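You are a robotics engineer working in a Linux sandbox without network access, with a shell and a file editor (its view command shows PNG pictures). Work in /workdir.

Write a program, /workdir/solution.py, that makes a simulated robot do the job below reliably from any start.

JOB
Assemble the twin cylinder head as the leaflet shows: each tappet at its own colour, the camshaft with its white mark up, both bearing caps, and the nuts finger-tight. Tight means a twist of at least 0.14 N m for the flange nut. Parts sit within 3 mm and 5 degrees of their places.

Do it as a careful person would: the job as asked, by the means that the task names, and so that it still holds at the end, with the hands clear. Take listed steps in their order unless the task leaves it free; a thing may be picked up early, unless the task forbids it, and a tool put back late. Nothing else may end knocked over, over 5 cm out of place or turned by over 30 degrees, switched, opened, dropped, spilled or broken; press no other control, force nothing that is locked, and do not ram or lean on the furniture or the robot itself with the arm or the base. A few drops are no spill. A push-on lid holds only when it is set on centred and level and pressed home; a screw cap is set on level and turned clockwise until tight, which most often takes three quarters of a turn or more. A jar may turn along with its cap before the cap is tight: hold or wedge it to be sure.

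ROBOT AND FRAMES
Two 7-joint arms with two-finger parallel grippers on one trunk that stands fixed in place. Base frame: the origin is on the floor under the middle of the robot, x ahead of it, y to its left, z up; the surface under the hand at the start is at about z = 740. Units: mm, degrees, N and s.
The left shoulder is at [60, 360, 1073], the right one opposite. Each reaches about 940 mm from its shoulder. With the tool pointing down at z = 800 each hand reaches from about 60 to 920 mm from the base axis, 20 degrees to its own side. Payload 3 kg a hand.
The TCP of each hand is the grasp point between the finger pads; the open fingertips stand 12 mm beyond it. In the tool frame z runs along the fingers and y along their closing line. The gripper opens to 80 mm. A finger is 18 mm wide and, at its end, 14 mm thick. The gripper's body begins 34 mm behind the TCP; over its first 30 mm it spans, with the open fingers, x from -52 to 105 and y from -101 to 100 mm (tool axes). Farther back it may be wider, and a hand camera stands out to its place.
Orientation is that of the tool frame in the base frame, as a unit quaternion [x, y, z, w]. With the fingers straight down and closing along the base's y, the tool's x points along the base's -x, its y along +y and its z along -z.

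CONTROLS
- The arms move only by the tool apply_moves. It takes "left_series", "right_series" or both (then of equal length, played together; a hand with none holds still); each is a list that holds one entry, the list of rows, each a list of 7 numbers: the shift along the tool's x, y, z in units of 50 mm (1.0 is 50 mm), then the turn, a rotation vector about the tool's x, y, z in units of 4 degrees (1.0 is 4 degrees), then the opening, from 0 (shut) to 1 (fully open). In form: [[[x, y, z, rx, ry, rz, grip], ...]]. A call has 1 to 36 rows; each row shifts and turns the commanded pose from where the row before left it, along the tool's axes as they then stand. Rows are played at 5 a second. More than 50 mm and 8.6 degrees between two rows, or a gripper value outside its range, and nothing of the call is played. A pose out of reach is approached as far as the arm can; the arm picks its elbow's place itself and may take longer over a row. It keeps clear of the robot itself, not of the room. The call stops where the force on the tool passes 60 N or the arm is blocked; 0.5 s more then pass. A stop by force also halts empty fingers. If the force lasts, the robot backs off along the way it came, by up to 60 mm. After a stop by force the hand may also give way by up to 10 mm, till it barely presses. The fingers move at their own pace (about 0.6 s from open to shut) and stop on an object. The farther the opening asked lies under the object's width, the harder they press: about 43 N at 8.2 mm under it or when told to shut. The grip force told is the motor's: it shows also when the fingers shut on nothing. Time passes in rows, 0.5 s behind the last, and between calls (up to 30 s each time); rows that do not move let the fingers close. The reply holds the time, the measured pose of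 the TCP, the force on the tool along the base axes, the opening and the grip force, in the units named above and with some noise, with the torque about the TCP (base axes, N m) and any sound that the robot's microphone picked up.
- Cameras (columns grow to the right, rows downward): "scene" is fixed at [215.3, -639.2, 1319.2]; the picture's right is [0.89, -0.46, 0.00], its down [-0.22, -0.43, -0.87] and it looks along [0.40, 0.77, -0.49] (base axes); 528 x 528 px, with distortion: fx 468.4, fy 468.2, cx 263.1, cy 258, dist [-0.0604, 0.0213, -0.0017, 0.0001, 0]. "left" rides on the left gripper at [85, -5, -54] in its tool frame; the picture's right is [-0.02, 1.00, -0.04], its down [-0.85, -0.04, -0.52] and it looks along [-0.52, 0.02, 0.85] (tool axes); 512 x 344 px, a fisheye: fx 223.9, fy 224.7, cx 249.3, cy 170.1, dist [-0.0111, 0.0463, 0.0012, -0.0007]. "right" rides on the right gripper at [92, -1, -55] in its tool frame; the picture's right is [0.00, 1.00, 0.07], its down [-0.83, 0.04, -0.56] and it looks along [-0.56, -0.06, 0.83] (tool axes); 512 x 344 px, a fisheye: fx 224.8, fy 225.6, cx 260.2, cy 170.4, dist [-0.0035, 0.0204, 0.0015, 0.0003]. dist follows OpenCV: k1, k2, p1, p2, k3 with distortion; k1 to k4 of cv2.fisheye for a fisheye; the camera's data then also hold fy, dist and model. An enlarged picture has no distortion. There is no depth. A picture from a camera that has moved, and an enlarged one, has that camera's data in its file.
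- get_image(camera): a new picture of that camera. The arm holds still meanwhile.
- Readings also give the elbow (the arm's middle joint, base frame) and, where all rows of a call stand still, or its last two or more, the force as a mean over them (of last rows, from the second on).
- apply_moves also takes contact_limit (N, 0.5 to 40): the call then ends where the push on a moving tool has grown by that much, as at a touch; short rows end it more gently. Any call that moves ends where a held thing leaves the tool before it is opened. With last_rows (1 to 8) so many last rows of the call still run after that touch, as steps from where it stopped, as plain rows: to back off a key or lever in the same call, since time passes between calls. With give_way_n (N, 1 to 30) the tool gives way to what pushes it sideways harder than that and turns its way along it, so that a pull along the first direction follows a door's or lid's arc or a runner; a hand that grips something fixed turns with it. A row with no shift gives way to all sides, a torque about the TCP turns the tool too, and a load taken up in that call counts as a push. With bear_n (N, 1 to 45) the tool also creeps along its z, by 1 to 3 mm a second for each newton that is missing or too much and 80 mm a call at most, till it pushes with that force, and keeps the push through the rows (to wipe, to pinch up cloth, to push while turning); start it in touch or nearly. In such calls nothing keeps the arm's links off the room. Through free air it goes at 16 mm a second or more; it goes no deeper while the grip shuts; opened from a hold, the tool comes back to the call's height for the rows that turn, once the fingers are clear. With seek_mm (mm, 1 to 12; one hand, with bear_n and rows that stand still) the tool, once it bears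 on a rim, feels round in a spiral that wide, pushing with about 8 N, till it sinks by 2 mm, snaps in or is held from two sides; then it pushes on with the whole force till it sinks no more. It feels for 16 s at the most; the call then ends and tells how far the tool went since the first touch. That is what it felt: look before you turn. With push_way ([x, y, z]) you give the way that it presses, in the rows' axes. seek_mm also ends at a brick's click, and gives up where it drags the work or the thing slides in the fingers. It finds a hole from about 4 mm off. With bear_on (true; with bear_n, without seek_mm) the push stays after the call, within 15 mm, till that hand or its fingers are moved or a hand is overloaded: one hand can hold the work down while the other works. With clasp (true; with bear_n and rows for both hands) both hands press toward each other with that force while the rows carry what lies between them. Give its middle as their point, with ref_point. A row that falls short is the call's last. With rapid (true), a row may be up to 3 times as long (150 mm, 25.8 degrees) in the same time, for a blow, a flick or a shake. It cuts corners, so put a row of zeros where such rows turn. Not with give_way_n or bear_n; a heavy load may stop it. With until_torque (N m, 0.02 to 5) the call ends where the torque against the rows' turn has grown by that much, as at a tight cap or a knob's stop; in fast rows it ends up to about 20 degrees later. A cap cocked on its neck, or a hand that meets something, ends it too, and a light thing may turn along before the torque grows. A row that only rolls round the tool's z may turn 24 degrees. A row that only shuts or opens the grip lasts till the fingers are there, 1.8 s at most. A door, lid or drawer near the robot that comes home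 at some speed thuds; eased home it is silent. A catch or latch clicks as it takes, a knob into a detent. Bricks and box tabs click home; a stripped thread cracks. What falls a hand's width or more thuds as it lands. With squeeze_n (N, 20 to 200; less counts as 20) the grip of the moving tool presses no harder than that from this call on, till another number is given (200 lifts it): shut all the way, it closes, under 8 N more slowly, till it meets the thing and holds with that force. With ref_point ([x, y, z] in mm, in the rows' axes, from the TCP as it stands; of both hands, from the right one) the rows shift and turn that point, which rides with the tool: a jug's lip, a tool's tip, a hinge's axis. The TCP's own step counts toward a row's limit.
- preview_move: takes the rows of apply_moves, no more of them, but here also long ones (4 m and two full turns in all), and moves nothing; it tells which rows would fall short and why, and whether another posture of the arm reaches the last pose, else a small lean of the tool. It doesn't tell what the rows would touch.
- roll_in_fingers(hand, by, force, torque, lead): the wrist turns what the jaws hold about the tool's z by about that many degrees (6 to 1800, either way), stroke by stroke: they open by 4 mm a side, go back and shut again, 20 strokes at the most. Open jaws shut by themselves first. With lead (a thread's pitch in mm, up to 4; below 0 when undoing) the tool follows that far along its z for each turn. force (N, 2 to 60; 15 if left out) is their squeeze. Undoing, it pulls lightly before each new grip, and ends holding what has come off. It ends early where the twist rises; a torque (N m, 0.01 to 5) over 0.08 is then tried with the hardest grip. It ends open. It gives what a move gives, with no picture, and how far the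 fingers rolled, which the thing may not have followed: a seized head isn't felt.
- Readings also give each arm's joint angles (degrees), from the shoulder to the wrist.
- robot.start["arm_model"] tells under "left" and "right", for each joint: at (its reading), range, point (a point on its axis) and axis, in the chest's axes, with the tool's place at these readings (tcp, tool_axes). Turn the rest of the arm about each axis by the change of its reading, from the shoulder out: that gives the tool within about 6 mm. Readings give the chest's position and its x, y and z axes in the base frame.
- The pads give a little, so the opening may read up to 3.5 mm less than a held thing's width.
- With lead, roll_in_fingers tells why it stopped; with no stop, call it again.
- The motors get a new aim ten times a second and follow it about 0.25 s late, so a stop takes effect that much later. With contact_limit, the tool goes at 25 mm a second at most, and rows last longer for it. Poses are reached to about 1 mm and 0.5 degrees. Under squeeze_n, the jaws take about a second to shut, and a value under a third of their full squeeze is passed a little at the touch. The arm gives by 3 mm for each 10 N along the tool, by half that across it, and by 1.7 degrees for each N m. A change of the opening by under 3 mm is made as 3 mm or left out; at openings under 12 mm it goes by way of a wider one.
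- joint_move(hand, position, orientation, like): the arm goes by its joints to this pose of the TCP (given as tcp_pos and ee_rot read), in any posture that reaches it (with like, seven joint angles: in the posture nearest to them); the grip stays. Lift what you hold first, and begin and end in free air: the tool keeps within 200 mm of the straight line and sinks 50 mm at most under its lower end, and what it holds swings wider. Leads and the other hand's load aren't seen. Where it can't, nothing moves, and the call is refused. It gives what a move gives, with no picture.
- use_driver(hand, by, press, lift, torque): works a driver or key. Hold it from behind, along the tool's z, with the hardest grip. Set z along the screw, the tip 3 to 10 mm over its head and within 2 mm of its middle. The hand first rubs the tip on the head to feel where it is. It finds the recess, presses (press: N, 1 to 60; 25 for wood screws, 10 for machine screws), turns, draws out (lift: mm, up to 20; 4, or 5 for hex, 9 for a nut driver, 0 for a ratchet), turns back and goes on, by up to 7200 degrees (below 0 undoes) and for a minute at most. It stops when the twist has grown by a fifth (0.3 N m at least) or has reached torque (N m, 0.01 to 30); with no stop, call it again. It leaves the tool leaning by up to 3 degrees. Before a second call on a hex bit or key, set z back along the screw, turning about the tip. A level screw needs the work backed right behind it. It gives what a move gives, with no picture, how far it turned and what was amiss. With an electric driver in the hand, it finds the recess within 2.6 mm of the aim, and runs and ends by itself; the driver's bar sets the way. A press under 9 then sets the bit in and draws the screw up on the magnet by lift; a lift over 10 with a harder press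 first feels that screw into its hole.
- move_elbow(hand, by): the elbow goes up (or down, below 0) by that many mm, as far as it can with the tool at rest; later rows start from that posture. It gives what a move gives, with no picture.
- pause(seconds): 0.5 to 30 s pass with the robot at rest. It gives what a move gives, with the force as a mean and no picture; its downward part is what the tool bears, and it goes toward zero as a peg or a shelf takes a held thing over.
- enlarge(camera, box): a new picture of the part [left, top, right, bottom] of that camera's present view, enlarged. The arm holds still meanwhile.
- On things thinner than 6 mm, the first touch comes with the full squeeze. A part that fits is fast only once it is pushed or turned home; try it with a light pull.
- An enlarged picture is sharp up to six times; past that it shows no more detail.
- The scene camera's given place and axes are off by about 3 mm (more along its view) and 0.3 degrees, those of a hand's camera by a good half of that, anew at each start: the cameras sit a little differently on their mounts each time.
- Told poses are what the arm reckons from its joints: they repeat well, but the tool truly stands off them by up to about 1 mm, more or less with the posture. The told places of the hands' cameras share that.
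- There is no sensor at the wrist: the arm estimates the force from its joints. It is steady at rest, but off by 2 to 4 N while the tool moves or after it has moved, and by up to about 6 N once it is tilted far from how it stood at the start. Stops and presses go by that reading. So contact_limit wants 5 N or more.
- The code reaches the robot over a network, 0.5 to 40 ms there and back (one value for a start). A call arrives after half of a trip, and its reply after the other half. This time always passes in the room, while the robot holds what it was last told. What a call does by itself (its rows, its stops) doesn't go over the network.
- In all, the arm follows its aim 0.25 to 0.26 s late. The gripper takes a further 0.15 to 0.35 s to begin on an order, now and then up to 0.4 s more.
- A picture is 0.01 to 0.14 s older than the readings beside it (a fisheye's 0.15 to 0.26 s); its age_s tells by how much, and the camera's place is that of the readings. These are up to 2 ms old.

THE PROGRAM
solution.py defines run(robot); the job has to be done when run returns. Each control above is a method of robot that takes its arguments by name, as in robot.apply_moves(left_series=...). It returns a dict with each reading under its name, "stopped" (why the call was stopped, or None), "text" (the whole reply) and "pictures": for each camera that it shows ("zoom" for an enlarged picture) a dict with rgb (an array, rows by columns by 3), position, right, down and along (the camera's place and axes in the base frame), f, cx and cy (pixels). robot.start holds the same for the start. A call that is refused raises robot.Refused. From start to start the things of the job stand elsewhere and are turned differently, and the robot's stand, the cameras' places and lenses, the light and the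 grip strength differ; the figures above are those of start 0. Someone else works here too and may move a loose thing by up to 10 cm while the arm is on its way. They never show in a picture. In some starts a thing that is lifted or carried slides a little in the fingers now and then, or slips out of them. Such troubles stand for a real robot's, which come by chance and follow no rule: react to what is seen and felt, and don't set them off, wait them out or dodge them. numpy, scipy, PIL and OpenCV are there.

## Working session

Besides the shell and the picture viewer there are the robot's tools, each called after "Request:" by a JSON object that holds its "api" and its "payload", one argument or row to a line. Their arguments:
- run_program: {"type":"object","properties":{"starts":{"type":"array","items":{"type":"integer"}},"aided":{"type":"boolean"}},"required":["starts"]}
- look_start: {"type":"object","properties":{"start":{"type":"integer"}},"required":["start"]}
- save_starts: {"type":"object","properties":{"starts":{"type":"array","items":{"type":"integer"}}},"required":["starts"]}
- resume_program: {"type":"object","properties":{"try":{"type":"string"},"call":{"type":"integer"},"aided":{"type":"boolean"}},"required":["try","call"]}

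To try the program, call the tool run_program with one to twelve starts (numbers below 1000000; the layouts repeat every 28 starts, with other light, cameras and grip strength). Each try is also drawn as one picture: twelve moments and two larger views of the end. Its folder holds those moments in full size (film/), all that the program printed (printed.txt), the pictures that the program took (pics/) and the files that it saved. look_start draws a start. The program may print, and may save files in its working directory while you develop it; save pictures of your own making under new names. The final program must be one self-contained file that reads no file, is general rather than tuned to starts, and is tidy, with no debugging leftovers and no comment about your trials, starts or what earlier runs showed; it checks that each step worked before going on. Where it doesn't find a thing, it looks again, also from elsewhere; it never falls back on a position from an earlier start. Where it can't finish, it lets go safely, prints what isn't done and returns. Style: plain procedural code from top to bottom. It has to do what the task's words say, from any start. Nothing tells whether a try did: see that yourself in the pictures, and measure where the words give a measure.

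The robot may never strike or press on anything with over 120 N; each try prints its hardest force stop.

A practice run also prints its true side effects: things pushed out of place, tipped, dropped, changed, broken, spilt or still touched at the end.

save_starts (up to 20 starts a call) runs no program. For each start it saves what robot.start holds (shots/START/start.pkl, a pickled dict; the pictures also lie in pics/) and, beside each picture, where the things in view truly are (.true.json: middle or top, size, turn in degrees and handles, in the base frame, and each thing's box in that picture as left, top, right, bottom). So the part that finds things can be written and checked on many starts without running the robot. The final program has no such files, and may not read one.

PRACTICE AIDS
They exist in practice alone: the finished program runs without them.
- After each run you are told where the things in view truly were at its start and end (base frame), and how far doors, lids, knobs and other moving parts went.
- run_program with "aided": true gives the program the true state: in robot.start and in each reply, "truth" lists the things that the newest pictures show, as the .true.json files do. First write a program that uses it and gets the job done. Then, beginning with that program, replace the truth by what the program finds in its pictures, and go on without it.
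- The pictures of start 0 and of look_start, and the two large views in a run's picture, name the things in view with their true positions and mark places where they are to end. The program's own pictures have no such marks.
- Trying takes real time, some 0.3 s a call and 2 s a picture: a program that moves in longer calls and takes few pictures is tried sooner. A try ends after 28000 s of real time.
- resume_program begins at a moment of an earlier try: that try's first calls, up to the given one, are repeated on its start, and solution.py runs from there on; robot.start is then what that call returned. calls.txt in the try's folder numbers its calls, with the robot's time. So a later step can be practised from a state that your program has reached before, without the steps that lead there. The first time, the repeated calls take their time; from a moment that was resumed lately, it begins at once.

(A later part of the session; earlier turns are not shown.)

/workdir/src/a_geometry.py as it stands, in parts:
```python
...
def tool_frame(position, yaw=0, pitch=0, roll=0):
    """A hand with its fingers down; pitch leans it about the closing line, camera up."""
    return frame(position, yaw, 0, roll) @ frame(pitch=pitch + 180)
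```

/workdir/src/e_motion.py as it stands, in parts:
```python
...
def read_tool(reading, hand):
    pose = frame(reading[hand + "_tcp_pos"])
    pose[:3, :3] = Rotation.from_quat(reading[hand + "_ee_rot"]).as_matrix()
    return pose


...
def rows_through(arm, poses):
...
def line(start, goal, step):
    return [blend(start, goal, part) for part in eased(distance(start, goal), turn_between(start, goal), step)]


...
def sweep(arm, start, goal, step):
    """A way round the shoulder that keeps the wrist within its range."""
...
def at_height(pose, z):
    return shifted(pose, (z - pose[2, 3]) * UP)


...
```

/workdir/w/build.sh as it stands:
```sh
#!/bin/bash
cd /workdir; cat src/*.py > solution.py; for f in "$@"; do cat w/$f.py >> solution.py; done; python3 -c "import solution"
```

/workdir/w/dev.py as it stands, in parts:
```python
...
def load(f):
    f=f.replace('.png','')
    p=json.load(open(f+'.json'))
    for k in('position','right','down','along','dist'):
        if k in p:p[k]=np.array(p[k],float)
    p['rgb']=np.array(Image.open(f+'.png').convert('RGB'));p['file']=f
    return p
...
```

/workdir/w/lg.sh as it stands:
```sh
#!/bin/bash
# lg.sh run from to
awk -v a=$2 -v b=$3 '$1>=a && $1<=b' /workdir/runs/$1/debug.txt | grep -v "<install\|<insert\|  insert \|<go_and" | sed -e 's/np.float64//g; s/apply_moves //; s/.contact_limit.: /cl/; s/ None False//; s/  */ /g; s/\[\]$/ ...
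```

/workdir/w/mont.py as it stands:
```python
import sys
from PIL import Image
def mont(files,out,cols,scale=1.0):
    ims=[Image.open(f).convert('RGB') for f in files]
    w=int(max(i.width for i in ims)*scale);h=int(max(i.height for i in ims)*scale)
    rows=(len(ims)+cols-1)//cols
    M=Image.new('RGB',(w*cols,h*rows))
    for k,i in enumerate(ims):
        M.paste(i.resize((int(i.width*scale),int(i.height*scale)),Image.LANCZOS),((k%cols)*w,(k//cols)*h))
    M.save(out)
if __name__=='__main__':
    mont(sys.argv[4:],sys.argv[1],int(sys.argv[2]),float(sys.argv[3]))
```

```bash
cd /workdir && w/lg.sh 019_start3 240 300 200; echo ------; w/lg.sh 019_start10 172 260 260
```

```text
 240 357 preview: right hand would fall short: row 4, 5, 6 (row 4: joint 7 at its end (1 is at the shoulder); short by 4.0 mm and 1.0 degrees; another posture of the arm reaches the last pose)
 241 357 refit nut 0.64 (([-0.02,-0.04,0.09]),([0.04,-0.24,-0.01]))
 241 357 measure_held right -> True 
 243 363 travel right P([755. 62.3 917. ] y-104.8 t154.8) -> True 
 244 363 refit nut 0.58 (([0.03,0.,0.14]),([-0.05,0.02,-0.13]))
 244 363 measure_held right -> True 
 245 363 head off [0.93 2.08 0.91] [ 0.11 0.05 -0. ] [(0.63)]
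 246 365 <line_up -> P([755.9 64.3 891.4] y-105.0 t154.7) [1.1s]
 246 365 lower_in right seat P([755.9 64.3 891.4] y-105.0 t154.7)
 247 367 <lower_in -> True 
 249 371 tighten right {nut P([757.1 67.8 886.6] y75.3 t0.1)} seat
 250 371 refit nut 0.80 (([0.36,-0.15,4.21]),([0.01,0.11,-0.07]))
 250 371 seat_error right {nut P([757.1 67.8 886.6] y75.3 t0.1)} seat -> (6.21,0.11) 
 250 371 <tighten -> True 
 250 371 install seat[704. 65.4 879.3]
 250 371 pick ({nut P([ 704.5 -121.8 753.7] y-30.0 t179.9)}) seat
 251 371 plan_grip ({nut P([ 704.5 -121.8 753.7] y-30.0 t179.9)}) seat -> right P([ 704.5 -126.9 763.5] y-90.0 t146.0) w26.2 c53.6 
 252 375 travel right P([ 704.6 -126.9 823.5] y-90.0 t146.0) -> True 
 253 375 refit nut 0.42 (([0.68,-0.2,0.12]),([-0.05,-0.01,-19.89]))
 253 375 look_again right {nut P([ 704.5 -121.8 753.7] y-30.0 t179.9)} -> True 
 254 375 plan_grip ({nut P([ 705.2 -122. 753.8] y-49.9 t179.9)}) seat -> right P([ 702.8 -119.2 764.4] y-49.9 t156.0) w26.2 c53.5 
 255 381 travel right P([ 702.9 -119.2 824.4] y-49.9 t156.0) -> True 
 256 381 refit nut 0.43 (([-0.75,-0.26,-0.25]),([0.1,0.26,2.01]))
 256 381 look_again right {nut P([ 705.2 -122. 753.8] y-49.9 t179.9)} -> True 
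 257 381 plan_grip ({nut P([ 704.4 -122.3 753.6] y-47.9 t179.7)}) seat -> right P([ 702. -119.6 764.1] y-47.9 t156.0) w26.2 c52.5 
 258 383 travel right P([ 702.2 -119.4 824.1] y-47.9 t156.0) -> True 
 260 388 shut 11.2
 261 388 refit nut 0.57 (([0.52,-0.17,-1.1]),([-0.09,8.52,-0.14]))
 261 388 measure_held right -> True 
 261 388 <pick -> right [3.0s]
 261 388 line_up right seat
 261 388 <line_up -> None 
 261 388 set_down right seat
 263 393 travel right P([ 670. -260. 799.4] y-60.0 t138.0) -> True 
 264 397 * {cl8} [670.1, -260.0, 765.1] F [0.7, -1.6, 3.8] gap 11.2 
 266 402 forget {nut P([ 665.3 -252.1 758.8] y-59.5 t105.4)} -> None 
 266 402 <set_down -> None 
 266 402 survey 
 266 402 go_and_see [ 665.3 -252.1 1167.25] [ 665.3 -252.1 747.25]
 268 406 travel right P([ 694.2 -303.6 1085.2] y-60.0 t156.0) -> True 
 270 406 identify [ 678.34 -257.5 747.25] 30 -> None 
 270 406 go_and_see [ 712.68 -276.36 1167.25] [ 712.68 -276.36 747.25]
 272 409 travel right P([ 722.2 -334.6 1085.2] y-80.0 t156.0) -> True 
 274 409 identify [ 679.38 -257.39 747.25] 30 -> None 
 274 409 go_and_see [ 661.42 -116.75 1167.25] [ 661.42 -116.75 747.25]
 276 412 travel right P([ 690.3 -168.3 1085.2] y-60.0 t156.0) -> True 
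 278 412 identify [580.81 59.28 747.25] 30 -> None 
 279 412 identify [ 675.08 -251.36 747.25] 30 -> None 
 279 412 go_and_see [ 820.87 -45.5 1167.25] [820.87 -45.5 747.25]
 280 412 preview: right hand would fall short: row 7, 8, 9, 10 (row 7: joint 7 at its end (1 is at the shoulder); short by 3.0 mm and 2.0 degrees; another posture of the arm reaches the last pose)
 282 418 travel right P([ 782.8 -109.9 1099.3] y-120.0 t168.0) -> True 
 284 418 identify [816.08 25.23 747.25] 30 -> None 
 284 418 go_and_see [ 510.48 2.06 1167.25] [510.48 2.06 747.25]
 286 424 travel right P([ 565.7 -18.8 1085.2] y-20.0 t156.0) -> True 
 288 424 identify [576.01 230. 747.25] 30 -> None 
 289 424 identify [580.1 63.59 747.25] 30 -> None 
 290 424 identify [575.05 166.23 747.25] 30 -> None 
 291 424 identify [575.2 130.66 747.25] 30 -> None 
 292 424 identify [575.15 104.25 747.25] 30 -> None 
 292 424 go_and_see [ 599.3 152.77 1167.25] [599.3 152.77 747.25]
 294 431 travel right P([ 608.8 94.5 1085.2] y-80.0 t156.0) -> True 
 296 431 identify [578.92 236.8 747.25] 30 -> None 
 297 431 identify [580.01 67.96 747.25] 30 -> None 
 298 431 identify [577.27 170.76 747.25] 30 -> None 
 299 431 identify [578.25 105.01 747.25] 30 -> None 
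 300 431 identify [577.58 136.44 747.25] 30 -> None 
 300 431 go_and_see [ 839.29 154.65 1167.25] [839.29 154.65 747.25]
------
 172 248 plan_grip ({cap P([ 815.6 -200.9 740.7] y5.1 t0.2)}) seat -> right P([ 815.9 -204.4 752.4] y95.1 t156.0) w29.4 c10.0 
 174 258 travel right P([ 815.7 -204.4 812.4] y95.1 t156.0) -> True 
 175 258 refit cap 0.73 (([-0.25,0.38,0.3]),([-0.11,0.12,0.05]))
 175 258 look_again right {cap P([ 815.6 -200.9 740.7] y5.1 t0.2)} -> True 
 176 258 plan_grip ({cap P([ 815.4 -200.5 741. ] y5.1 t0.1)}) seat -> right P([ 815.5 -202. 751.7] y95.1 t168.0) w29.4 c7.6 
 177 260 travel right P([ 815.4 -202. 811.7] y95.1 t168.0) -> True 
 179 265 shut 0.0
 181 269 <pick -> None 
 181 269 pick ({cap P([ 815.4 -200.5 741. ] y5.1 t0.1)}) seat
 182 269 plan_grip ({cap P([ 815.4 -200.5 741. ] y5.1 t0.1)}) seat -> right P([ 813.6 -203.5 752.7] y60.1 t156.0) w48.8 c10.3 
 183 273 travel right P([ 813.6 -203.5 812.7] y60.1 t156.0) -> True 
 184 273 refit cap 0.00 None
 184 273 forget {cap P([ 815.4 -200.5 741. ] y5.1 t0.1)} -> None 
 184 273 look_again right {cap P([ 815.4 -200.5 741. ] y5.1 t0.1)} -> False 
 184 273 <pick -> None 
 184 273 survey 
 184 273 go_and_see [ 815.4 -200.5 1152.32] [ 815.4 -200.5 732.32]
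 187 285 travel right P([ 788.1 -255.1 1071.7] y-120.0 t156.0) -> True 
 189 285 identify [ 789.86 -251.24 732.32] 30 -> (cap,P([ 774.5 -270.1 740.9] y4.9 t0.1)) 
 189 285 <survey -> None 
 189 285 pick ({cap P([ 774.5 -270.1 740.9] y4.9 t0.1)}) seat
 190 285 plan_grip ({cap P([ 774.5 -270.1 740.9] y4.9 t0.1)}) seat -> right P([ 774.4 -268.7 751.6] y-85.1 t168.0) w29.4 c5.8 
 191 293 travel right P([ 774.5 -268.7 811.6] y-85.1 t168.0) -> True 
 192 293 refit cap 0.74 (([-0.03,-0.17,-0.06]),([0.17,-0.04,0.02]))
 192 293 look_again right {cap P([ 774.5 -270.1 740.9] y4.9 t0.1)} -> True 
 193 293 plan_grip ({cap P([ 774.5 -270.3 740.8] y5.0 t0.1)}) seat -> right P([ 774.4 -268.9 751.5] y-85.0 t168.0) w29.4 c5.0 
 194 294 travel right P([ 774.4 -268.8 811.5] y-85.0 t168.0) -> True 
 196 299 shut 18.9
 197 299 refit cap 0.56 (([0.73,0.03,-0.25]),([-0.02,-0.09,0.23]))
 197 299 measure_held right -> True 
 197 299 <pick -> right 
 197 299 line_up right seat
 199 306 travel right P([748.1 97.8 910.8] y13.8 t168.1) -> True 
 200 306 refit cap 0.53 (([-0.78,0.26,0.77]),([-0.3,-1.55,0.06]))
 200 306 measure_held right -> True 
 201 306 head off [0.58 0.35 0.97] [ 0.18 0.1 -0.1 ] [(0.65)]
 201 306 <line_up -> None 
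 201 306 set_down right seat
 203 312 travel right P([ 790. -260. 787.2] y-0.0 t169.6) -> True 
 204 316 * {cl8} [790.3, -259.3, 752.8] F [-0.9, 1.5, 1.7] gap 18.9 
 206 320 forget {cap P([ 791.3 -259.1 741.7] y90.5 t0.0)} -> None 
 206 320 <set_down -> None 
 206 320 survey 
 206 320 go_and_see [ 791.31 -259.11 1152.32] [ 791.31 -259.11 732.32]
 209 330 travel right P([ 764.1 -313.7 1071.7] y-120.0 t156.0) -> True 
 211 330 identify [ 764.93 -259.82 732.32] 30 -> (cap,P([ 791.2 -260.2 740.5] y90.0 t0.1)) 
 211 330 <survey -> None 
 211 330 pick ({cap P([ 791.2 -260.2 740.5] y90.0 t0.1)}) seat
 212 330 plan_grip ({cap P([ 791.2 -260.2 740.5] y90.0 t0.1)}) seat -> right P([ 789.7 -260.2 751.2] y-0.0 t168.0) w29.4 c6.0 
 214 341 travel right P([ 789.7 -260.3 811.2] y-0.0 t168.0) -> True 
 215 341 refit cap 0.73 (([-0.35,0.17,0.38]),([0.,-0.18,0.07]))
 215 341 look_again right {cap P([ 791.2 -260.2 740.5] y90.0 t0.1)} -> True 
 216 341 plan_grip ({cap P([ 790.8 -260. 740.8] y90.0 t0.2)}) seat -> right P([ 789.4 -260. 751.5] y0.0 t168.0) w29.4 c4.2 
 217 343 travel right P([ 789.4 -260.1 811.5] y0.0 t168.0) -> True 
 219 348 shut 18.9
 220 348 refit cap 0.56 (([0.47,0.01,-0.]),([-0.07,0.03,0.07]))
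 220 348 measure_held right -> True 
 220 348 <pick -> right 
 220 348 line_up right seat
 222 354 travel right P([747.9 97.8 909.6] y13.9 t168.1) -> True 
 223 354 refit cap 0.54 (([-0.63,-0.12,1.48]),([0.54,-1.24,0.32]))
 223 354 measure_held right -> True 
 224 354 head off [0.93 0.31 1.1 ] [ 0.21 0.08 -0.12] [(0.65)]
 226 356 <line_up -> P([748.7 98.3 865.5] y14.4 t169.2) 
 226 356 lower_in right seat P([748.7 98.3 865.5] y14.4 t169.2)
 227 360 <lower_in -> True 
 229 364 sits_well right {cap P([750. 98.7 862. ] y103.5 t0.3)} seat
 230 364 refit cap 0.60 (([-0.1,0.24,-1.99]),([-0.86,-0.32,-0.3]))
 230 364 seat_error right {cap P([750. 98.7 862. ] y103.5 t0.3)} seat -> (0.01,0.92) 
 230 364 <sits_well -> True 
 230 364 install seat[731.2 283.3 870.2]
 230 364 pick ({nut P([545.9 -78.2 739. ] y32.0 t0.1)},{nut P([520.9 12.3 739.1] y60.1 t0.2) None False},{nut P([ 721.6 -155.1 739.1] y61.2 t0.2) None False},{nut P([ 678. -116.3 739.2] y45.7 t0.3) None False}) seat
 231 366 ! short right [276.34 577.35 -84.1 ] 13.8 [42.0, 65.0, -28.4, 26.2, 22.7, 81.2, 15.8] 
 231 366 travel right P([ 330.1 -519.9 1123. ] y-0.0 t180.0) -> False 
 232 366 preview: left hand would fall short: row 5, 6, 7, 8, 9 (row 5: the arm would meet the other arm; short by 22.0 mm and 0.0 degrees; another posture of the arm reaches the last pose)
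 233 367 ! short right [382.87 612.64 -74.8 ] 16.9 [41.9, 64.0, -27.7, 26.5, 21.8, 81.7, 15.9] 
 233 367 travel right P([ 330.1 -519.9 1123. ] y-0.0 t180.0) -> False 
 234 367 preview: left hand would fall short: row 6, 7, 8, 9, 10 (row 6: the arm would meet the other arm; short by 102.0 mm and 4.0 degrees; another posture of the arm reaches the last pose)
 235 368 ! short right [393.47 614.32 -69.5 ] 17.3 [41.9, 62.6, -25.7, 28.0, 19.8, 81.3, 16.1] 
 235 368 travel right P([ 330.1 -519.9 1123. ] y-0.0 t180.0) -> False 
 236 368 preview: left hand would fall short: row 6, 7, 8, 9 (row 6: the arm would meet the other arm; short by 108.0 mm and 10.0 degrees; another posture of the arm reaches the last pose)
 237 369 ! short right [391.59 612.7 -58.9 ] 17.3 [41.4, 62.4, -25.3, 26.6, 19.3, 82.6, 16.3] 
 237 369 travel right P([ 330.1 -519.9 1123. ] y-0.0 t180.0) -> False 
 238 369 preview: left hand would fall short: row 5, 6, 7, 8, 9 (row 5: the arm would meet the other arm; short by 31.0 mm and 1.0 degrees; another posture of the arm reaches the last pose)
 239 370 ! short right [398.65 612.79 -52.5 ] 17.5 [40.4, 63.3, -23.9, 23.5, 18.3, 84.6, 16.8] 
 239 370 travel right P([ 330.1 -519.9 1123. ] y-0.0 t180.0) -> False 
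 240 370 preview: left hand would fall short: row 6, 7, 8, 9, 10 (row 6: the arm would meet the other arm; short by 68.0 mm and 8.0 degrees; another posture of the arm reaches the last pose)
 241 371 ! short right [404.01 611.71 -45.4 ] 17.7 [40.9, 61.3, -23.7, 26.2, 17.7, 83.9, 16.5] 
 241 371 travel right P([ 330.1 -519.9 1123. ] y-0.0 t180.0) -> False 
 242 371 preview: left hand would fall short: row 6, 7, 8, 9, 10 (row 6: the arm would meet the other arm; short by 116.0 mm and 5.0 degrees; another posture of the arm reaches the last pose)
 243 371 ! short right [403.42 611.41 -41.9 ] 17.8 [40.6, 59.1, -20.0, 29.3, 14.1, 82.5, 16.8] 
 243 371 travel right P([ 330.1 -519.9 1123. ] y-0.0 t180.0) -> False 
 244 371 preview: left hand would fall short: row 6, 7, 8, 9, 10 (row 6: the arm would meet the other arm; short by 102.0 mm and 4.0 degrees; another posture of the arm reaches the last pose)
 245 372 ! short right [402.03 611.2 -31.9 ] 18.0 [39.6, 59.4, -17.7, 26.9, 12.2, 83.9, 17.3] 
 245 372 travel right P([ 330.1 -519.9 1123. ] y-0.0 t180.0) -> False 
 246 372 preview: left hand would fall short: row 6, 7, 8, 9, 10 (row 6: the arm would meet the other arm; short by 108.0 mm and 0.0 degrees; another posture of the arm reaches the last pose)
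 247 373 ! short right [404.63 609.98 -25. ] 18.2 [39.3, 57.3, -15.5, 29.5, 10.0, 83.3, 17.5] 
 247 373 travel right P([ 330.1 -519.9 1123. ] y-0.0 t180.0) -> False 
 248 373 preview: left hand would fall short: row 6, 7, 8, 9 (row 6: the arm would meet the other arm; short by 105.0 mm and 18.0 degrees; another posture of the arm reaches the last pose)
 249 374 ! short right [402.74 608.58 -19.3 ] 18.2 [37.7, 60.9, -13.6, 21.6, 8.7, 87.2, 18.2] 
 249 374 travel right P([ 330.1 -519.9 1123. ] y-0.0 t180.0) -> False 
 250 374 preview: left hand would fall short: row 6, 7, 8, 9 (row 6: the arm would meet the other arm; short by 126.0 mm and 12.0 degrees; another posture of the arm reaches the last pose)
 251 375 ! short right [402.2 607.3 -9.8] 18.2 [38.3, 57.8, -13.5, 26.0, 8.3, 86.0, 18.0] 
 251 375 travel right P([ 330.1 -519.9 1123. ] y-0.0 t180.0) -> False 
 252 375 preview: left hand would fall short: row 6, 7, 8, 9 (row 6: the arm would meet the other arm; short by 99.0 mm and 5.0 degrees; another posture of the arm reaches the last pose)
 253 376 ! short right [401.4 607.4 -6.8] 18.3 [38.0, 58.4, -13.0, 24.3, 8.0, 86.8, 18.1] 
 253 376 travel right P([ 330.1 -519.9 1123. ] y-0.0 t180.0) -> False 
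 254 376 preview: left hand would fall short: row 6, 7, 8, 9, 10 (row 6: the arm would meet the other arm; short by 58.0 mm and 2.0 degrees; another posture of the arm reaches the last pose)
 256 384 travel right P([ 330.1 -519.9 1123. ] y-0.0 t180.0) -> True 
 257 384 plan_grip ({nut P([545.9 -78.2 739. ] y32.0 t0.1)},{nut P([520.9 12.3 739.1] y60.1 t0.2) None False},{nut P([ 721.6 -155.1 739.1] y61.2 t0.2) None False},{nut P([ 678. -116.3 739.2] y45.7 t0.3) None False}) seat -> left P([520.9 12.3 748.1] y0.1 t179.
 259 394 travel left P([520.9 12.5 808.1] y0.1 t179.8) -> True 
 260 394 refit nut 0.73 (([-0.46,0.57,-0.08]),([0.13,-0.04,13.06]))
 260 394 look_again left {nut P([520.9 12.3 739.1] y60.1 t0.2)} -> True 
```

View /workdir/start0/pics/000_scene.png

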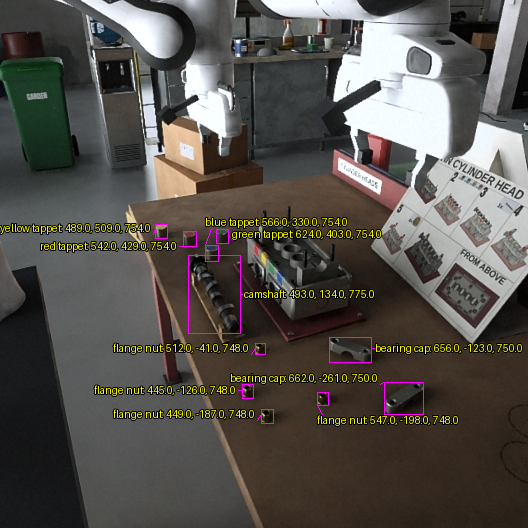

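```bash
cd /workdir && ls runs/019_start10 | grep -v '^o0' ; sed -n 228,236p runs/019_start10/calls.txt | cut -c1-400; w/lg.sh 019_start10 330 345 220; w/lg.sh 019_start3 0 60 200 | grep -i "identify"; w/lg.sh 019_start3 195 241 150
```

```text
bare.png
calls.txt
debug.txt
film
film.png
pics
printed.txt
solution.py
world.pkl
228 361.6 s apply_moves
229 363.8 s apply_moves
230 363.8 s enlarge
231 366.1 s apply_moves
232 366.1 s preview_move
233 367.1 s apply_moves
234 367.1 s preview_move
235 368.0 s apply_moves
236 368.0 s preview_move
 330 504 refit nut 0.64 (([-0.04,0.03,0.39]),([-0.23,-0.57,-0.04]))
 330 504 measure_held right -> True 
 331 504 head off [0.43 0.95 1.24] [ 0.02 -0.02 -0.11] [(0.63)]
 334 508 <line_up -> P([723.1 90.1 881.7] y-91.4 t167.4) [1.1s]
 334 508 lower_in right seat P([723.1 90.1 881.7] y-91.4 t167.4)
 335 510 <lower_in -> True 
 337 513 tighten right {nut P([723.4 92.5 878.7] y28.9 t0.1)} seat
 338 513 refit nut 0.80 (([0.26,-0.02,4.27]),([-0.2,0.01,-0.19]))
 338 513 seat_error right {nut P([723.4 92.5 878.7] y28.9 t0.1)} seat -> (6.27,0.20) 
 338 513 <tighten -> True 
 339 516 ! short right [291.56 584.08 -33.7 ] 76.9 [37.2, 59.3, -20.5, 26.6, 28.6, 89.5, 119.9] 
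 339 516 travel right P([ 330.1 -519.9 1123. ] y-0.0 t180.0) -> False 
 339 516 head P([727. 187.4 732.3] y-76.1 t0.0) 0.9690473009646311 ['P([932.7 470.8 732.3] y-116.1 t0.0)', 'P([551.1 144.1 732.2] y103.9 t0.0)']
 339 516 {camshaft P([727.6 188.5 845.5] y-76.3 t0.3) None True} [ -0.9 0.9 116.8]
 339 516 {cap P([704.5 277.2 855. ] y104.7 t0.8) None True} [-95.5 -0.2 126.6]
 339 516 {tappet P([723. 207.4 819.5] y-1.2 t0.3) yellow True} [-21. 1. 90.]
 339 516 {nut P([678.6 271.3 877.5] y29.0 t0.1) None True} [-95.9 -27.6 149.8]
 339 516 {nut P([731.3 283.6 877.3] y73.8 t0.1) None True} [-95.3 28.1 149.6]
 339 516 {tappet P([713.7 244.9 819.5] y-76.2 t1.3) red True} [-60.8 1. 90. ]
 339 516 {tappet P([741.1 132. 819.2] y-1.1 t0.7) blue True} [59.1 0.4 89.6]
 339 516 {tappet P([732.2 170. 819.7] y-1.2 t0.1) green True} [18.8 0.9 90.2]
 339 516 {nut P([723.4 92.5 877.7] y28.6 t0.2) None True} [ 94.2 -27.1 150. ]
 339 516 {nut P([775.6 105.3 876.9] y44.0 t0.4) None True} [ 94.3 28.4 149.2]
 339 516 {cap P([749.9 98.6 855.5] y103.5 t0.7) None True} [ 94.7 1. 127.2]
 27 28 identify [579.55 -23.82 747.25] 30 -> (cap,P([568.9 -41.4 755.5] y21.6 t0.3)) 
 28 28 identify [582.63 199.93 747.25] 30 -> None 
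 29 28 identify [581.87 99.57 747.25] 30 -> None 
 30 28 identify [581.47 146.91 747.25] 30 -> None 
 31 28 identify [619.9 -46.03 747.25] 30 -> (nut,P([617.5 -50. 753.7] y30.2 t0.1)) 
 32 28 identify [670.87 -50.69 747.25] 30 -> (cap,P([695.3 -42.8 755.4] y106.1 t0.4)) 
 33 28 identify [596.92 -55.28 747.25] 30 -> None 
 34 28 identify [577.85 246.53 747.25] 30 -> None 
 38 42 identify [590.2 553.31 747.25] 30 -> (tappet,P([592.5 548.8 759.7] y-0.1 t0.4)) 
 39 42 identify [615.92 477.24 747.25] 30 -> (tappet,P([617.8 475. 759.7] y0.0 t0.2)) 
 40 42 identify [552.16 412.36 747.25] 30 -> (tappet,P([533.1 418.8 759.7] y0.0 t0.3)) 
 41 42 identify [631.89 417.46 747.25] 30 -> (tappet,P([632.9 417.9 759.5] y-0.0 t0.3)) 
 42 42 identify [642.79 467.59 747.25] 30 -> None 
 43 42 identify [618.19 540.73 747.25] 30 -> None 
 44 42 identify [654.55 413.08 747.25] 30 -> None 
 45 42 identify [578.85 249.83 747.25] 30 -> None 
 46 42 identify [587.58 221.32 747.25] 30 -> None 
 51 59 identify [585.91 -26.29 747.25] 30 -> None 
 52 59 identify [598.98 -59.26 747.25] 30 -> None 
 53 59 identify [ 628.53 -177.2 747.25] 30 -> (nut,P([ 621. -176.6 753.7] y58.5 t0.2)) 
 54 59 identify [ 708.18 -123.92 747.25] 30 -> (nut,P([ 704.5 -121.8 753.7] y-30.0 t179.9)) 
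 55 59 identify [ 744.23 -157.82 747.25] 30 -> (nut,P([ 744.6 -157.7 753.7] y77.8 t0.2)) 
 195 282 refit nut 0.74 (([-0.28,-0.67,0.09]),([0.01,-0.06,0.16]))
 195 282 look_again left {nut P([618.5 -47.9 753.7] y18.4 t0.1)} -> True 
 196 282 plan_grip ({nut P([618.2 -48.6 753.8] y18.5 t0.1)}) seat -> left P([618.2 -48.6 763.1] y18.5 t179.9) w22.1 c-1.5 
 197 284 travel left P([618.2 -48.7 823.1] y18.5 t179.9) -> True 
 199 289 shut 11.2
 200 289 refit nut 0.75 (([0.28,0.14,0.16]),([-0.02,0.5,0.05]))
 200 289 measure_held left -> True 
 200 289 <pick -> left [1.9s]
 200 289 line_up left seat
 202 295 travel left P([754.6 242. 915.5] y15.5 t179.7) -> True 
 203 295 refit nut 0.71 (([-0.02,-0.01,0.63]),([-0.06,-0.18,-0.02]))
 203 295 measure_held left -> True 
 204 295 head off [0.02 0.36 0.71] [-0.01 0.09 -0.19] [(0.49)]
 208 300 <line_up -> P([754.6 242.4 889.6] y15.2 t179.9) 
 208 300 lower_in left seat P([754.6 242.4 889.6] y15.2 t179.9)
 209 302 * {cl9} [754.3, 242.3, 896.0] F [0.5, 0.9, 0.2] gap 11.2 ["stopped in row 8 (left hand): the force on the tool changed by as much as was aske
 209 302 <lower_in -> True 
 211 305 tighten left {nut P([754.3 242.4 886.4] y15.4 t0.2)} seat
 212 305 refit nut 0.78 (([0.,0.05,4.11]),([-0.11,-0.02,-0.1]))
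 212 305 seat_error left {nut P([754.3 242.4 886.4] y15.4 t0.2)} seat -> (6.11,0.11) 
 212 305 <tighten -> True 
 212 305 install seat[702.6 241.8 879.3]
 212 305 pick ({nut P([ 621. -176.6 753.7] y58.5 t0.2)},{nut P([ 704.5 -121.8 753.7] y-30.0 t179.9) None False},{nut P([ 744.6 -157.7 753.7] y77.8 t0.
 213 305 plan_grip ({nut P([ 621. -176.6 753.7] y58.5 t0.2)},{nut P([ 704.5 -121.8 753.7] y-30.0 t179.9) None False},{nut P([ 744.6 -157.7 753.7] y77.
 214 311 travel left P([ 621. -176.4 822.9] y-1.5 t179.8) -> True 
 215 311 refit nut 0.69 (([-0.74,-1.25,0.24]),([0.14,-0.04,-1.48]))
 215 311 look_again left {nut P([ 621. -176.6 753.7] y58.5 t0.2)} -> True 
 216 311 plan_grip ({nut P([ 620.3 -177.8 754. ] y57.0 t0.0)}) seat -> left P([ 620.3 -177.8 763.2] y-3.0 t180.0) w22.1 c2.0 
 217 313 travel left P([ 620.3 -177.8 823.2] y-3.0 t180.0) -> True 
 219 318 shut 11.2
 220 318 refit nut 0.71 (([0.76,0.09,0.16]),([-0.04,0.5,-0.1]))
 220 318 measure_held left -> True 
 220 318 <pick -> left [1.4s]
 220 318 line_up left seat
 222 325 travel left P([702.5 241.7 916.1] y0.5 t179.6) -> True 
 223 325 refit nut 0.66 (([-0.01,-0.02,0.57]),([0.1,-0.21,-0.13]))
 223 325 measure_held left -> True 
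 224 325 head off [-0.17 0.72 1.2 ] [-0.07 0.2 -0.1 ] [(0.57)]
 225 327 <line_up -> P([702.4 242.4 890.7] y0.4 t179.8) 
 225 327 lower_in left seat P([702.4 242.4 890.7] y0.4 t179.8)
 226 329 <lower_in -> True 
 228 333 tighten left {nut P([702.4 242.3 886.2] y60.3 t0.3)} seat
 229 333 refit nut 0.79 (([0.03,-0.14,3.9]),([0.01,-0.3,0.16]))
 229 333 seat_error left {nut P([702.4 242.3 886.2] y60.3 t0.3)} seat -> (5.90,0.30) 
 229 333 <tighten -> True 
 229 333 install seat[756. 65.8 879.3]
 229 333 pick ({nut P([ 704.5 -121.8 753.7] y-30.0 t179.9)},{nut P([ 744.6 -157.7 753.7] y77.8 t0.2) None False}) seat
 230 340 travel left P([ 330. 519.8 1123. ] y-0.0 t180.0) -> True 
 231 340 plan_grip ({nut P([ 704.5 -121.8 753.7] y-30.0 t179.9)},{nut P([ 744.6 -157.7 753.7] y77.8 t0.2) None False}) seat -> right P([ 743.9 -161.3 
 233 350 travel right P([ 744.1 -161.4 824.2] y-102.2 t156.0) -> True 
 234 350 refit nut 0.77 (([0.92,-0.61,0.09]),([0.18,-0.16,3.18]))
 234 350 look_again right {nut P([ 744.6 -157.7 753.7] y77.8 t0.2)} -> True 
 235 350 plan_grip ({nut P([ 745.5 -158.3 753.8] y81.0 t0.1)}) seat -> right P([ 745. -162. 764.3] y-99.0 t156.0) w22.1 c1.7 
 236 352 travel right P([ 745. -162. 824.3] y-99.0 t156.0) -> True 
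 238 357 shut 11.2
 239 357 refit nut 0.65 (([0.35,0.08,0.08]),([-0.03,-0.84,-0.2]))
 239 357 measure_held right -> True 
 239 357 <pick -> right [1.4s]
 239 357 line_up right seat
 240 357 preview: right hand would fall short: row 4, 5, 6 (row 4: joint 7 at its end (1 is at the shoulder); short by 4.0 mm and 1.0 degrees; another
 241 357 refit nut 0.64 (([-0.02,-0.04,0.09]),([0.04,-0.24,-0.01]))
 241 357 measure_held right -> True 
```

```bash
cd /workdir && rm -f w/m.png; python3 w/mont.py w/m.png 3 0.8 runs/019_start3/o0054.jpg runs/019_start3/o0253.jpg runs/019_start3/o0261.jpg runs/019_start3/o0270.jpg runs/019_start3/o0274.jpg runs/019_start3/o0279.jpg; ls runs/019_start3/pics | head -8; cat w/t17.py | head -60
```

```text
000_left.json
000_left.png
000_right.json
000_right.png
000_scene.json
000_scene.png
002_zoom.json
002_zoom.png
from dev import *
import pickle,os
G=src();globals().update(G);ims=[]
HP=pickle.load(open('w/head.pkl','rb'))
def prof(model,pose,view):
    scale = model["corners"][:, 0].min() / -140
    rim = apply(pose, scale * np.array([ring(21.3, x, count=360, phase=-90)[90:270, [2, 0, 1]] for x in np.arange(-145,-125,.5)]))
    ims.append(sample(view,rim,view['rgb']))
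    light = sample(view, rim[16:25]).min(2).mean(0)
    inside, left, right = (np.roll(ndimage.uniform_filter1d(light, size, mode="wrap"), by) for size, by in ((13, 0), (5, 14), (5, -14)))
    c=inside-np.maximum(left,right);print(c[75:105].argmax()-15,c[75:105].max().round(2),np.r_[c[25:70],c[110:155]].max().round(2),end=' | ')
for s in HP:
    sc=HP[s][2,2];CM=scaled(camshaft_model(),sc);cam=[t for t in truth0(s) if t['name']=='camshaft'][0]
    v=views(G,s,'far cam')[0];P=frame(cam['centre'],cam['yaw'])@frame((14*sc,0,0));P,q=fit(CM,P,[v],(3,3,2,12,4,2),(5,3,2,1.5),P[:3,:3]);prof(CM,P,v)
w=pickle.load(open('runs/018_start4/world.pkl','rb'));p=loads('runs/018_start4/pics/*zoom.png')[10];v=make_view(p);CM=w.models['camshaft']
P=frame((336.8,-33.1,768.2),-94.7);P,q=fit(CM,P,[v],(3,3,2,12,4,2),(5,3,2,1.5),P[:3,:3]);print(q);prof(CM,P,v)
tile(ims,3,'w/m.png',2)
```

View /workdir/w/m.png

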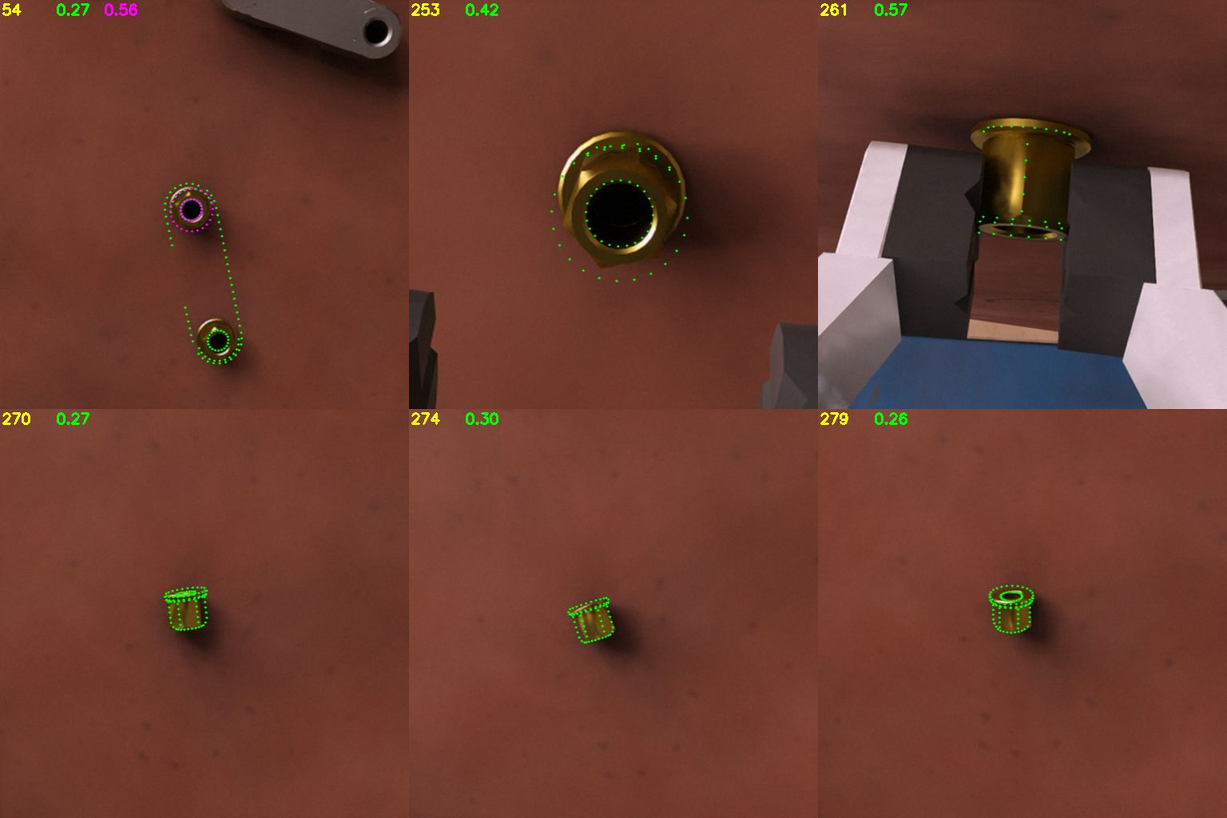

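```bash
cd /workdir && cat > w/x1.py <<'E'


def run(robot):
    arms = []
    tool = read_tool(robot.start, "right")
    arm = SimpleNamespace(robot=robot, hand="right", aim=tool, tool=tool, opening=30.0, shoulder=np.array([60,-360,1073.]), twist=0)
    print(robot.start.keys())
    poses = line(tool, at_height(tool, 1123), 30) + sweep(arm, at_height(tool, 1123), tool_frame((330,-520,1123)), 45)
    print(len(poses))
    print(robot.preview_move(**rows_through(arm, poses[:36]))['text'])
    r = robot.apply_moves(**rows_through(arm, poses[:36]))
    print(r['text'], r['stopped'], poses[35][:3,3])
E
w/build.sh x1
```

```text
(no output)
```

Request:
{"api": "resume_program", "payload": {
  "try": "019_start10",
  "call": 230
}}

```text
start 10: the program ran to its end; ended at 366 s after 2 calls; force stops 0; side effects: none; picture: runs/020_start10/film.png
truly, at the start (base frame, mm): red tappet middle [554.0, 349.0, 744.0], turned 35.0 degrees; yellow tappet middle [450.0, 335.0, 744.0], turned 22.0 degrees; green tappet middle [649.0, 387.0, 744.0], turned -120.0 degrees; blue tappet middle [485.0, 430.0, 744.0], turned -36.0 degrees; camshaft middle [550.0, 158.0, 764.0], turned -76.0 degrees; bearing cap middle [668.0, -9.0, 741.0], turned -172.0 degrees; bearing cap middle [815.0, -201.0, 741.0], turned 5.0 degrees; flange nut middle [721.0, -155.0, 739.0], turned -148.0 degrees; flange nut middle [547.0, -78.0, 739.0], turned 61.0 degrees; flange nut middle [522.0, 12.0, 739.0], turned -77.0 degrees; flange nut middle [677.0, -117.0, 739.0], turned -107.0 degrees
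truly, at the end (base frame, mm): red tappet middle [714.0, 244.0, 820.0], turned -41.0 degrees; yellow tappet middle [723.0, 207.0, 820.0], turned 22.0 degrees; green tappet middle [732.0, 169.0, 820.0], turned -121.0 degrees; blue tappet middle [741.0, 131.0, 820.0], turned -30.0 degrees; camshaft middle [724.0, 201.0, 846.0], turned -76.0 degrees; bearing cap middle [706.0, 277.0, 855.0], turned -75.0 degrees; bearing cap middle [750.0, 99.0, 855.0], turned 104.0 degrees; flange nut middle [721.0, -155.0, 739.0], turned -148.0 degrees; flange nut middle [547.0, -78.0, 739.0], turned 61.0 degrees; flange nut middle [522.0, 12.0, 739.0], turned -77.0 degrees; flange nut middle [677.0, -117.0, 739.0], turned -107.0 degrees; leaflet middle [944.0, 286.0, 872.0], turned -69.0 degrees
dict_keys(['stopped', 'text', 'time_s', 'left_tcp_pos', 'left_ee_rot', 'left_contact_force', 'left_wrist_torque', 'left_finger_gap', 'left_finger_force', 'left_joint angles', 'left_elbow', 'right_tcp_pos', 'right_ee_rot', 'right_contact_force', 'right_wrist_torque', 'right_finger_gap', 'right_finger_force', 'right_joint angles', 'right_elbow', 'chest position', 'chest axes', '2.22 times; it has an f, cx and cy of its own', 'pictures', 'arm_model'])
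47
right hand would fall short: row 7, 8, 9, 10 (row 7: the arm is stretched; short by 15.0 mm and 0.0 degrees; another posture of the arm reaches the last pose)
time_s: 365.8
left_tcp_pos: [329.9, 519.2, 1123.1]
left_ee_rot: [-0.004, 1.0, 0.001, -0.002]
left_contact_force: [2.4, 2.2, 0.2]
left_wrist_torque: [-0.26, 0.29, -0.03]
left_finger_gap: 27.1
left_finger_force: 0.2
left_joint angles: [-25.2, -45.4, -4.2, 150.8, -3.4, 74.6, -26.8]
left_elbow: [-93.9, 294.1, 1354.0]
right_tcp_pos: [747.9, 96.2, 1042.8]
right_ee_rot: [-0.123, 0.988, 0.012, 0.096]
right_contact_force: [0.1, 1.5, -0.9]
right_wrist_torque: [-0.19, 0.11, -0.2]
right_finger_gap: 30.0
right_finger_force: 0.1
right_joint angles: [41.2, 66.0, -28.5, 23.4, 22.8, 82.4, 16.2]
right_elbow: [324.9, -180.1, 1135.0]
right hand out of reach, approached as far as the arm can: row 7 (row 7: the arm is stretched; short by 15.0 mm and 0.0 degrees)
right joints allow a turn about the tool's z of: [100.0, -230.0]
chest position: [0.1, -0.0, 1073.0]
chest axes: [[1.0, 0.0, 0.0], [0.0, 1.0, 0.0001], [0.0, -0.0001, 1.0]] None [ 471.06357147 -480.23595752 1123.        ]
```

```bash
cd /workdir && w/lg.sh 019_start5 50 80 330 | grep -v "refit\|identify.*None\|plan_grip\|pick (" | cut -c1-330; w/lg.sh 019_start5 118 130 330 | grep -v "refit\|identify.*None\|plan_grip\|pick (" ; w/lg.sh 019_start11 50 60 330 | grep -v "refit\|identify.*None\|plan_grip\|pick ("; python3 - <<'E'
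import json
print(json.load(open('/workdir/shots/2/pics/000_scene.true.json')) if 0 else '')
import glob
f=glob.glob('/workdir/shots/2/pics/*scene.true.json')[0]
d=json.load(open(f))
for t in (d if isinstance(d,list) else d.get('things',d)):
    if 'cam' in str(t) or 'red t' in str(t): print(t)
E
```

```text
 50 68 travel right P([498.3 197.2 819.5] y-6.4 t179.8) -> True 
 52 73 shut 30.8
 53 73 measure_held right -> True 
 53 73 <pick -> right 
 53 73 line_up right seat
 55 75 * {} [498.3, 197.8, 869.0] F [-0.2, 0.0, 0.2] gap 0.0 ['stopped in row 6 (right hand): the held thing left the tool; the commanded pose is now the measured one']
 55 75 travel right P([584. -30.9 870.4] y-96.7 t180.0) -> False 
 55 75 <line_up -> None 
 55 75 set_down right seat
 55 75 forget {tappet P([498.4 197.5 746.4] y-6.4 t0.3) red False} -> None 
 55 75 <set_down -> None 
 55 75 survey 
 55 75 go_and_see [ 498.36 197.46 1153.8 ] [498.36 197.46 733.8 ]
 57 81 travel right P([ 526.1 139.5 1068.7] y-60.0 t156.0) -> True 
 59 81 identify [510. 202.05 733.8 ] 30 -> (tappet,P([509.5 201.7 748.1] y-0.0 t0.1)) 
 59 81 <survey -> None 
 61 87 travel right P([509.5 201.6 821.2] y-60.0 t180.0) -> True 
 62 87 look_again right {tappet P([509.5 201.7 748.1] y-0.0 t0.1) red False} -> True 
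 64 88 travel right P([507.9 202.6 819.4] y-60.7 t180.0) -> True 
 66 94 shut 30.8
 67 94 measure_held right -> True 
 67 94 <pick -> right 
 67 94 line_up right seat
 69 96 * {} [507.5, 202.2, 847.9] F [0.9, -0.5, -0.1] gap 0.0 ['stopped in row 6 (right hand): the held thing left the tool; the commanded pose is now the measured one']
 69 96 travel right P([584. -30.8 870.2] y-97.0 t179.8) -> False 
 69 96 <line_up -> None 
 69 96 set_down right seat
 69 96 forget {tappet P([507.9 202.6 746.4] y-0.7 t0.0) red False} -> None 
 69 96 <set_down -> None 
 69 96 survey 
 69 96 go_and_see [ 507.93 202.57 1153.8 ] [507.93 202.57 733.8 ]
 71 100 travel right P([ 535.7 144.6 1068.7] y-60.0 t156.0) -> True 
 73 100 identify [537.18 197.51 733.8 ] 30 -> (tappet,P([517.2 207.1 748.1] y-0.0 t0.0)) 
 73 100 <survey -> None 
 75 110 travel right P([ 329.9 -520.1 1122.8] y-0.0 t180.0) -> True 
 77 117 travel left P([517.2 207.1 821.2] y-0.0 t180.0) -> True 
 78 117 look_again left {tappet P([517.2 207.1 748.1] y-0.0 t0.0) red False} -> True 
 80 119 travel left P([515.2 206.9 819.7] y0.7 t179.9) -> True 
 119 178 shut 30.8
 120 178 measure_held left -> True 
 120 178 <pick -> left 
 120 178 line_up left seat
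 122 182 * {} [593.3, 85.6, 959.2] F [-0.5, 0.3, 0.0] gap 0.0 ['heard: thud', 'stopped in row 17 (left hand): the held thing left the tool; the commanded pose is now the measured one']
 122 182 travel left P([ 573.4 -114.9 869.5] y-97.4 t179.7) -> False 
 122 182 <line_up -> None 
 122 182 set_down left seat
 122 182 forget {tappet P([571.3 200.2 745.8] y0.2 t0.1) green False} -> None 
 122 182 <set_down -> None 
 122 182 survey 
 122 182 go_and_see [ 571.27 200.24 1153.8 ] [571.27 200.24 733.8 ]
 124 189 travel left P([ 633.7 217.6 1061.9] y20.0 t156.0) -> True 
 127 189 identify [571.53 150.23 733.8 ] 30 -> (tappet,P([571.1 153.9 747.6] y0.0 t0.0)) 
 127 189 <survey -> None [1.6s]
 129 196 travel left P([571.1 153.9 820.7] y15.0 t180.0) -> True 
 130 196 look_again left {tappet P([571.1 153.9 747.6] y0.0 t0.0) green False} -> True 
 50 66 shut 26.2
 51 66 measure_held left -> True 
 51 66 <pick -> left 
 51 66 line_up left seat
 53 71 * {} [560.2, 486.6, 949.2] F [-1.8, 0.8, 0.9] gap 0.0 ['heard: thud', 'stopped in row 20 (left hand): the held thing left the tool; the commanded pose is now the measured one']
 53 71 travel left P([588.8 325.7 859. ] y-77.2 t179.7) -> False 
 53 71 <line_up -> None 
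 53 71 set_down left seat
 53 71 forget {tappet P([522.9 569.3 747.7] y-0.1 t0.1) red False} -> None 
 53 71 <set_down -> None 
 53 71 survey 
 53 71 go_and_see [ 522.89 569.27 1156.42] [522.89 569.27 736.42]
 55 75 travel left P([ 587.9 571.6 1071.4] y-0.0 t156.0) -> True 
 59 75 identify [574.76 510.48 736.42] 30 -> (tappet,P([557.1 507.9 748.6] y0.0 t0.1)) 
 59 75 <survey -> None [2.3s]

{'name': 'red tappet', 'centre': [608.0, 292.0, 751.0], 'size': [28.0, 28.0, 25.0], 'yaw': 65.0, 'tilt': 0, 'foot_top_z': [739.0, 764.0], 'box': [203, 259, 214, 271]}
{'name': 'camshaft', 'centre': [407.0, 30.0, 758.0], 'size': [239.0, 40.0, 40.0], 'yaw': 92.0, 'tilt': 9, 'foot_top_z': [727.0, 789.0], 'box': [147, 294, 212, 342]}
```

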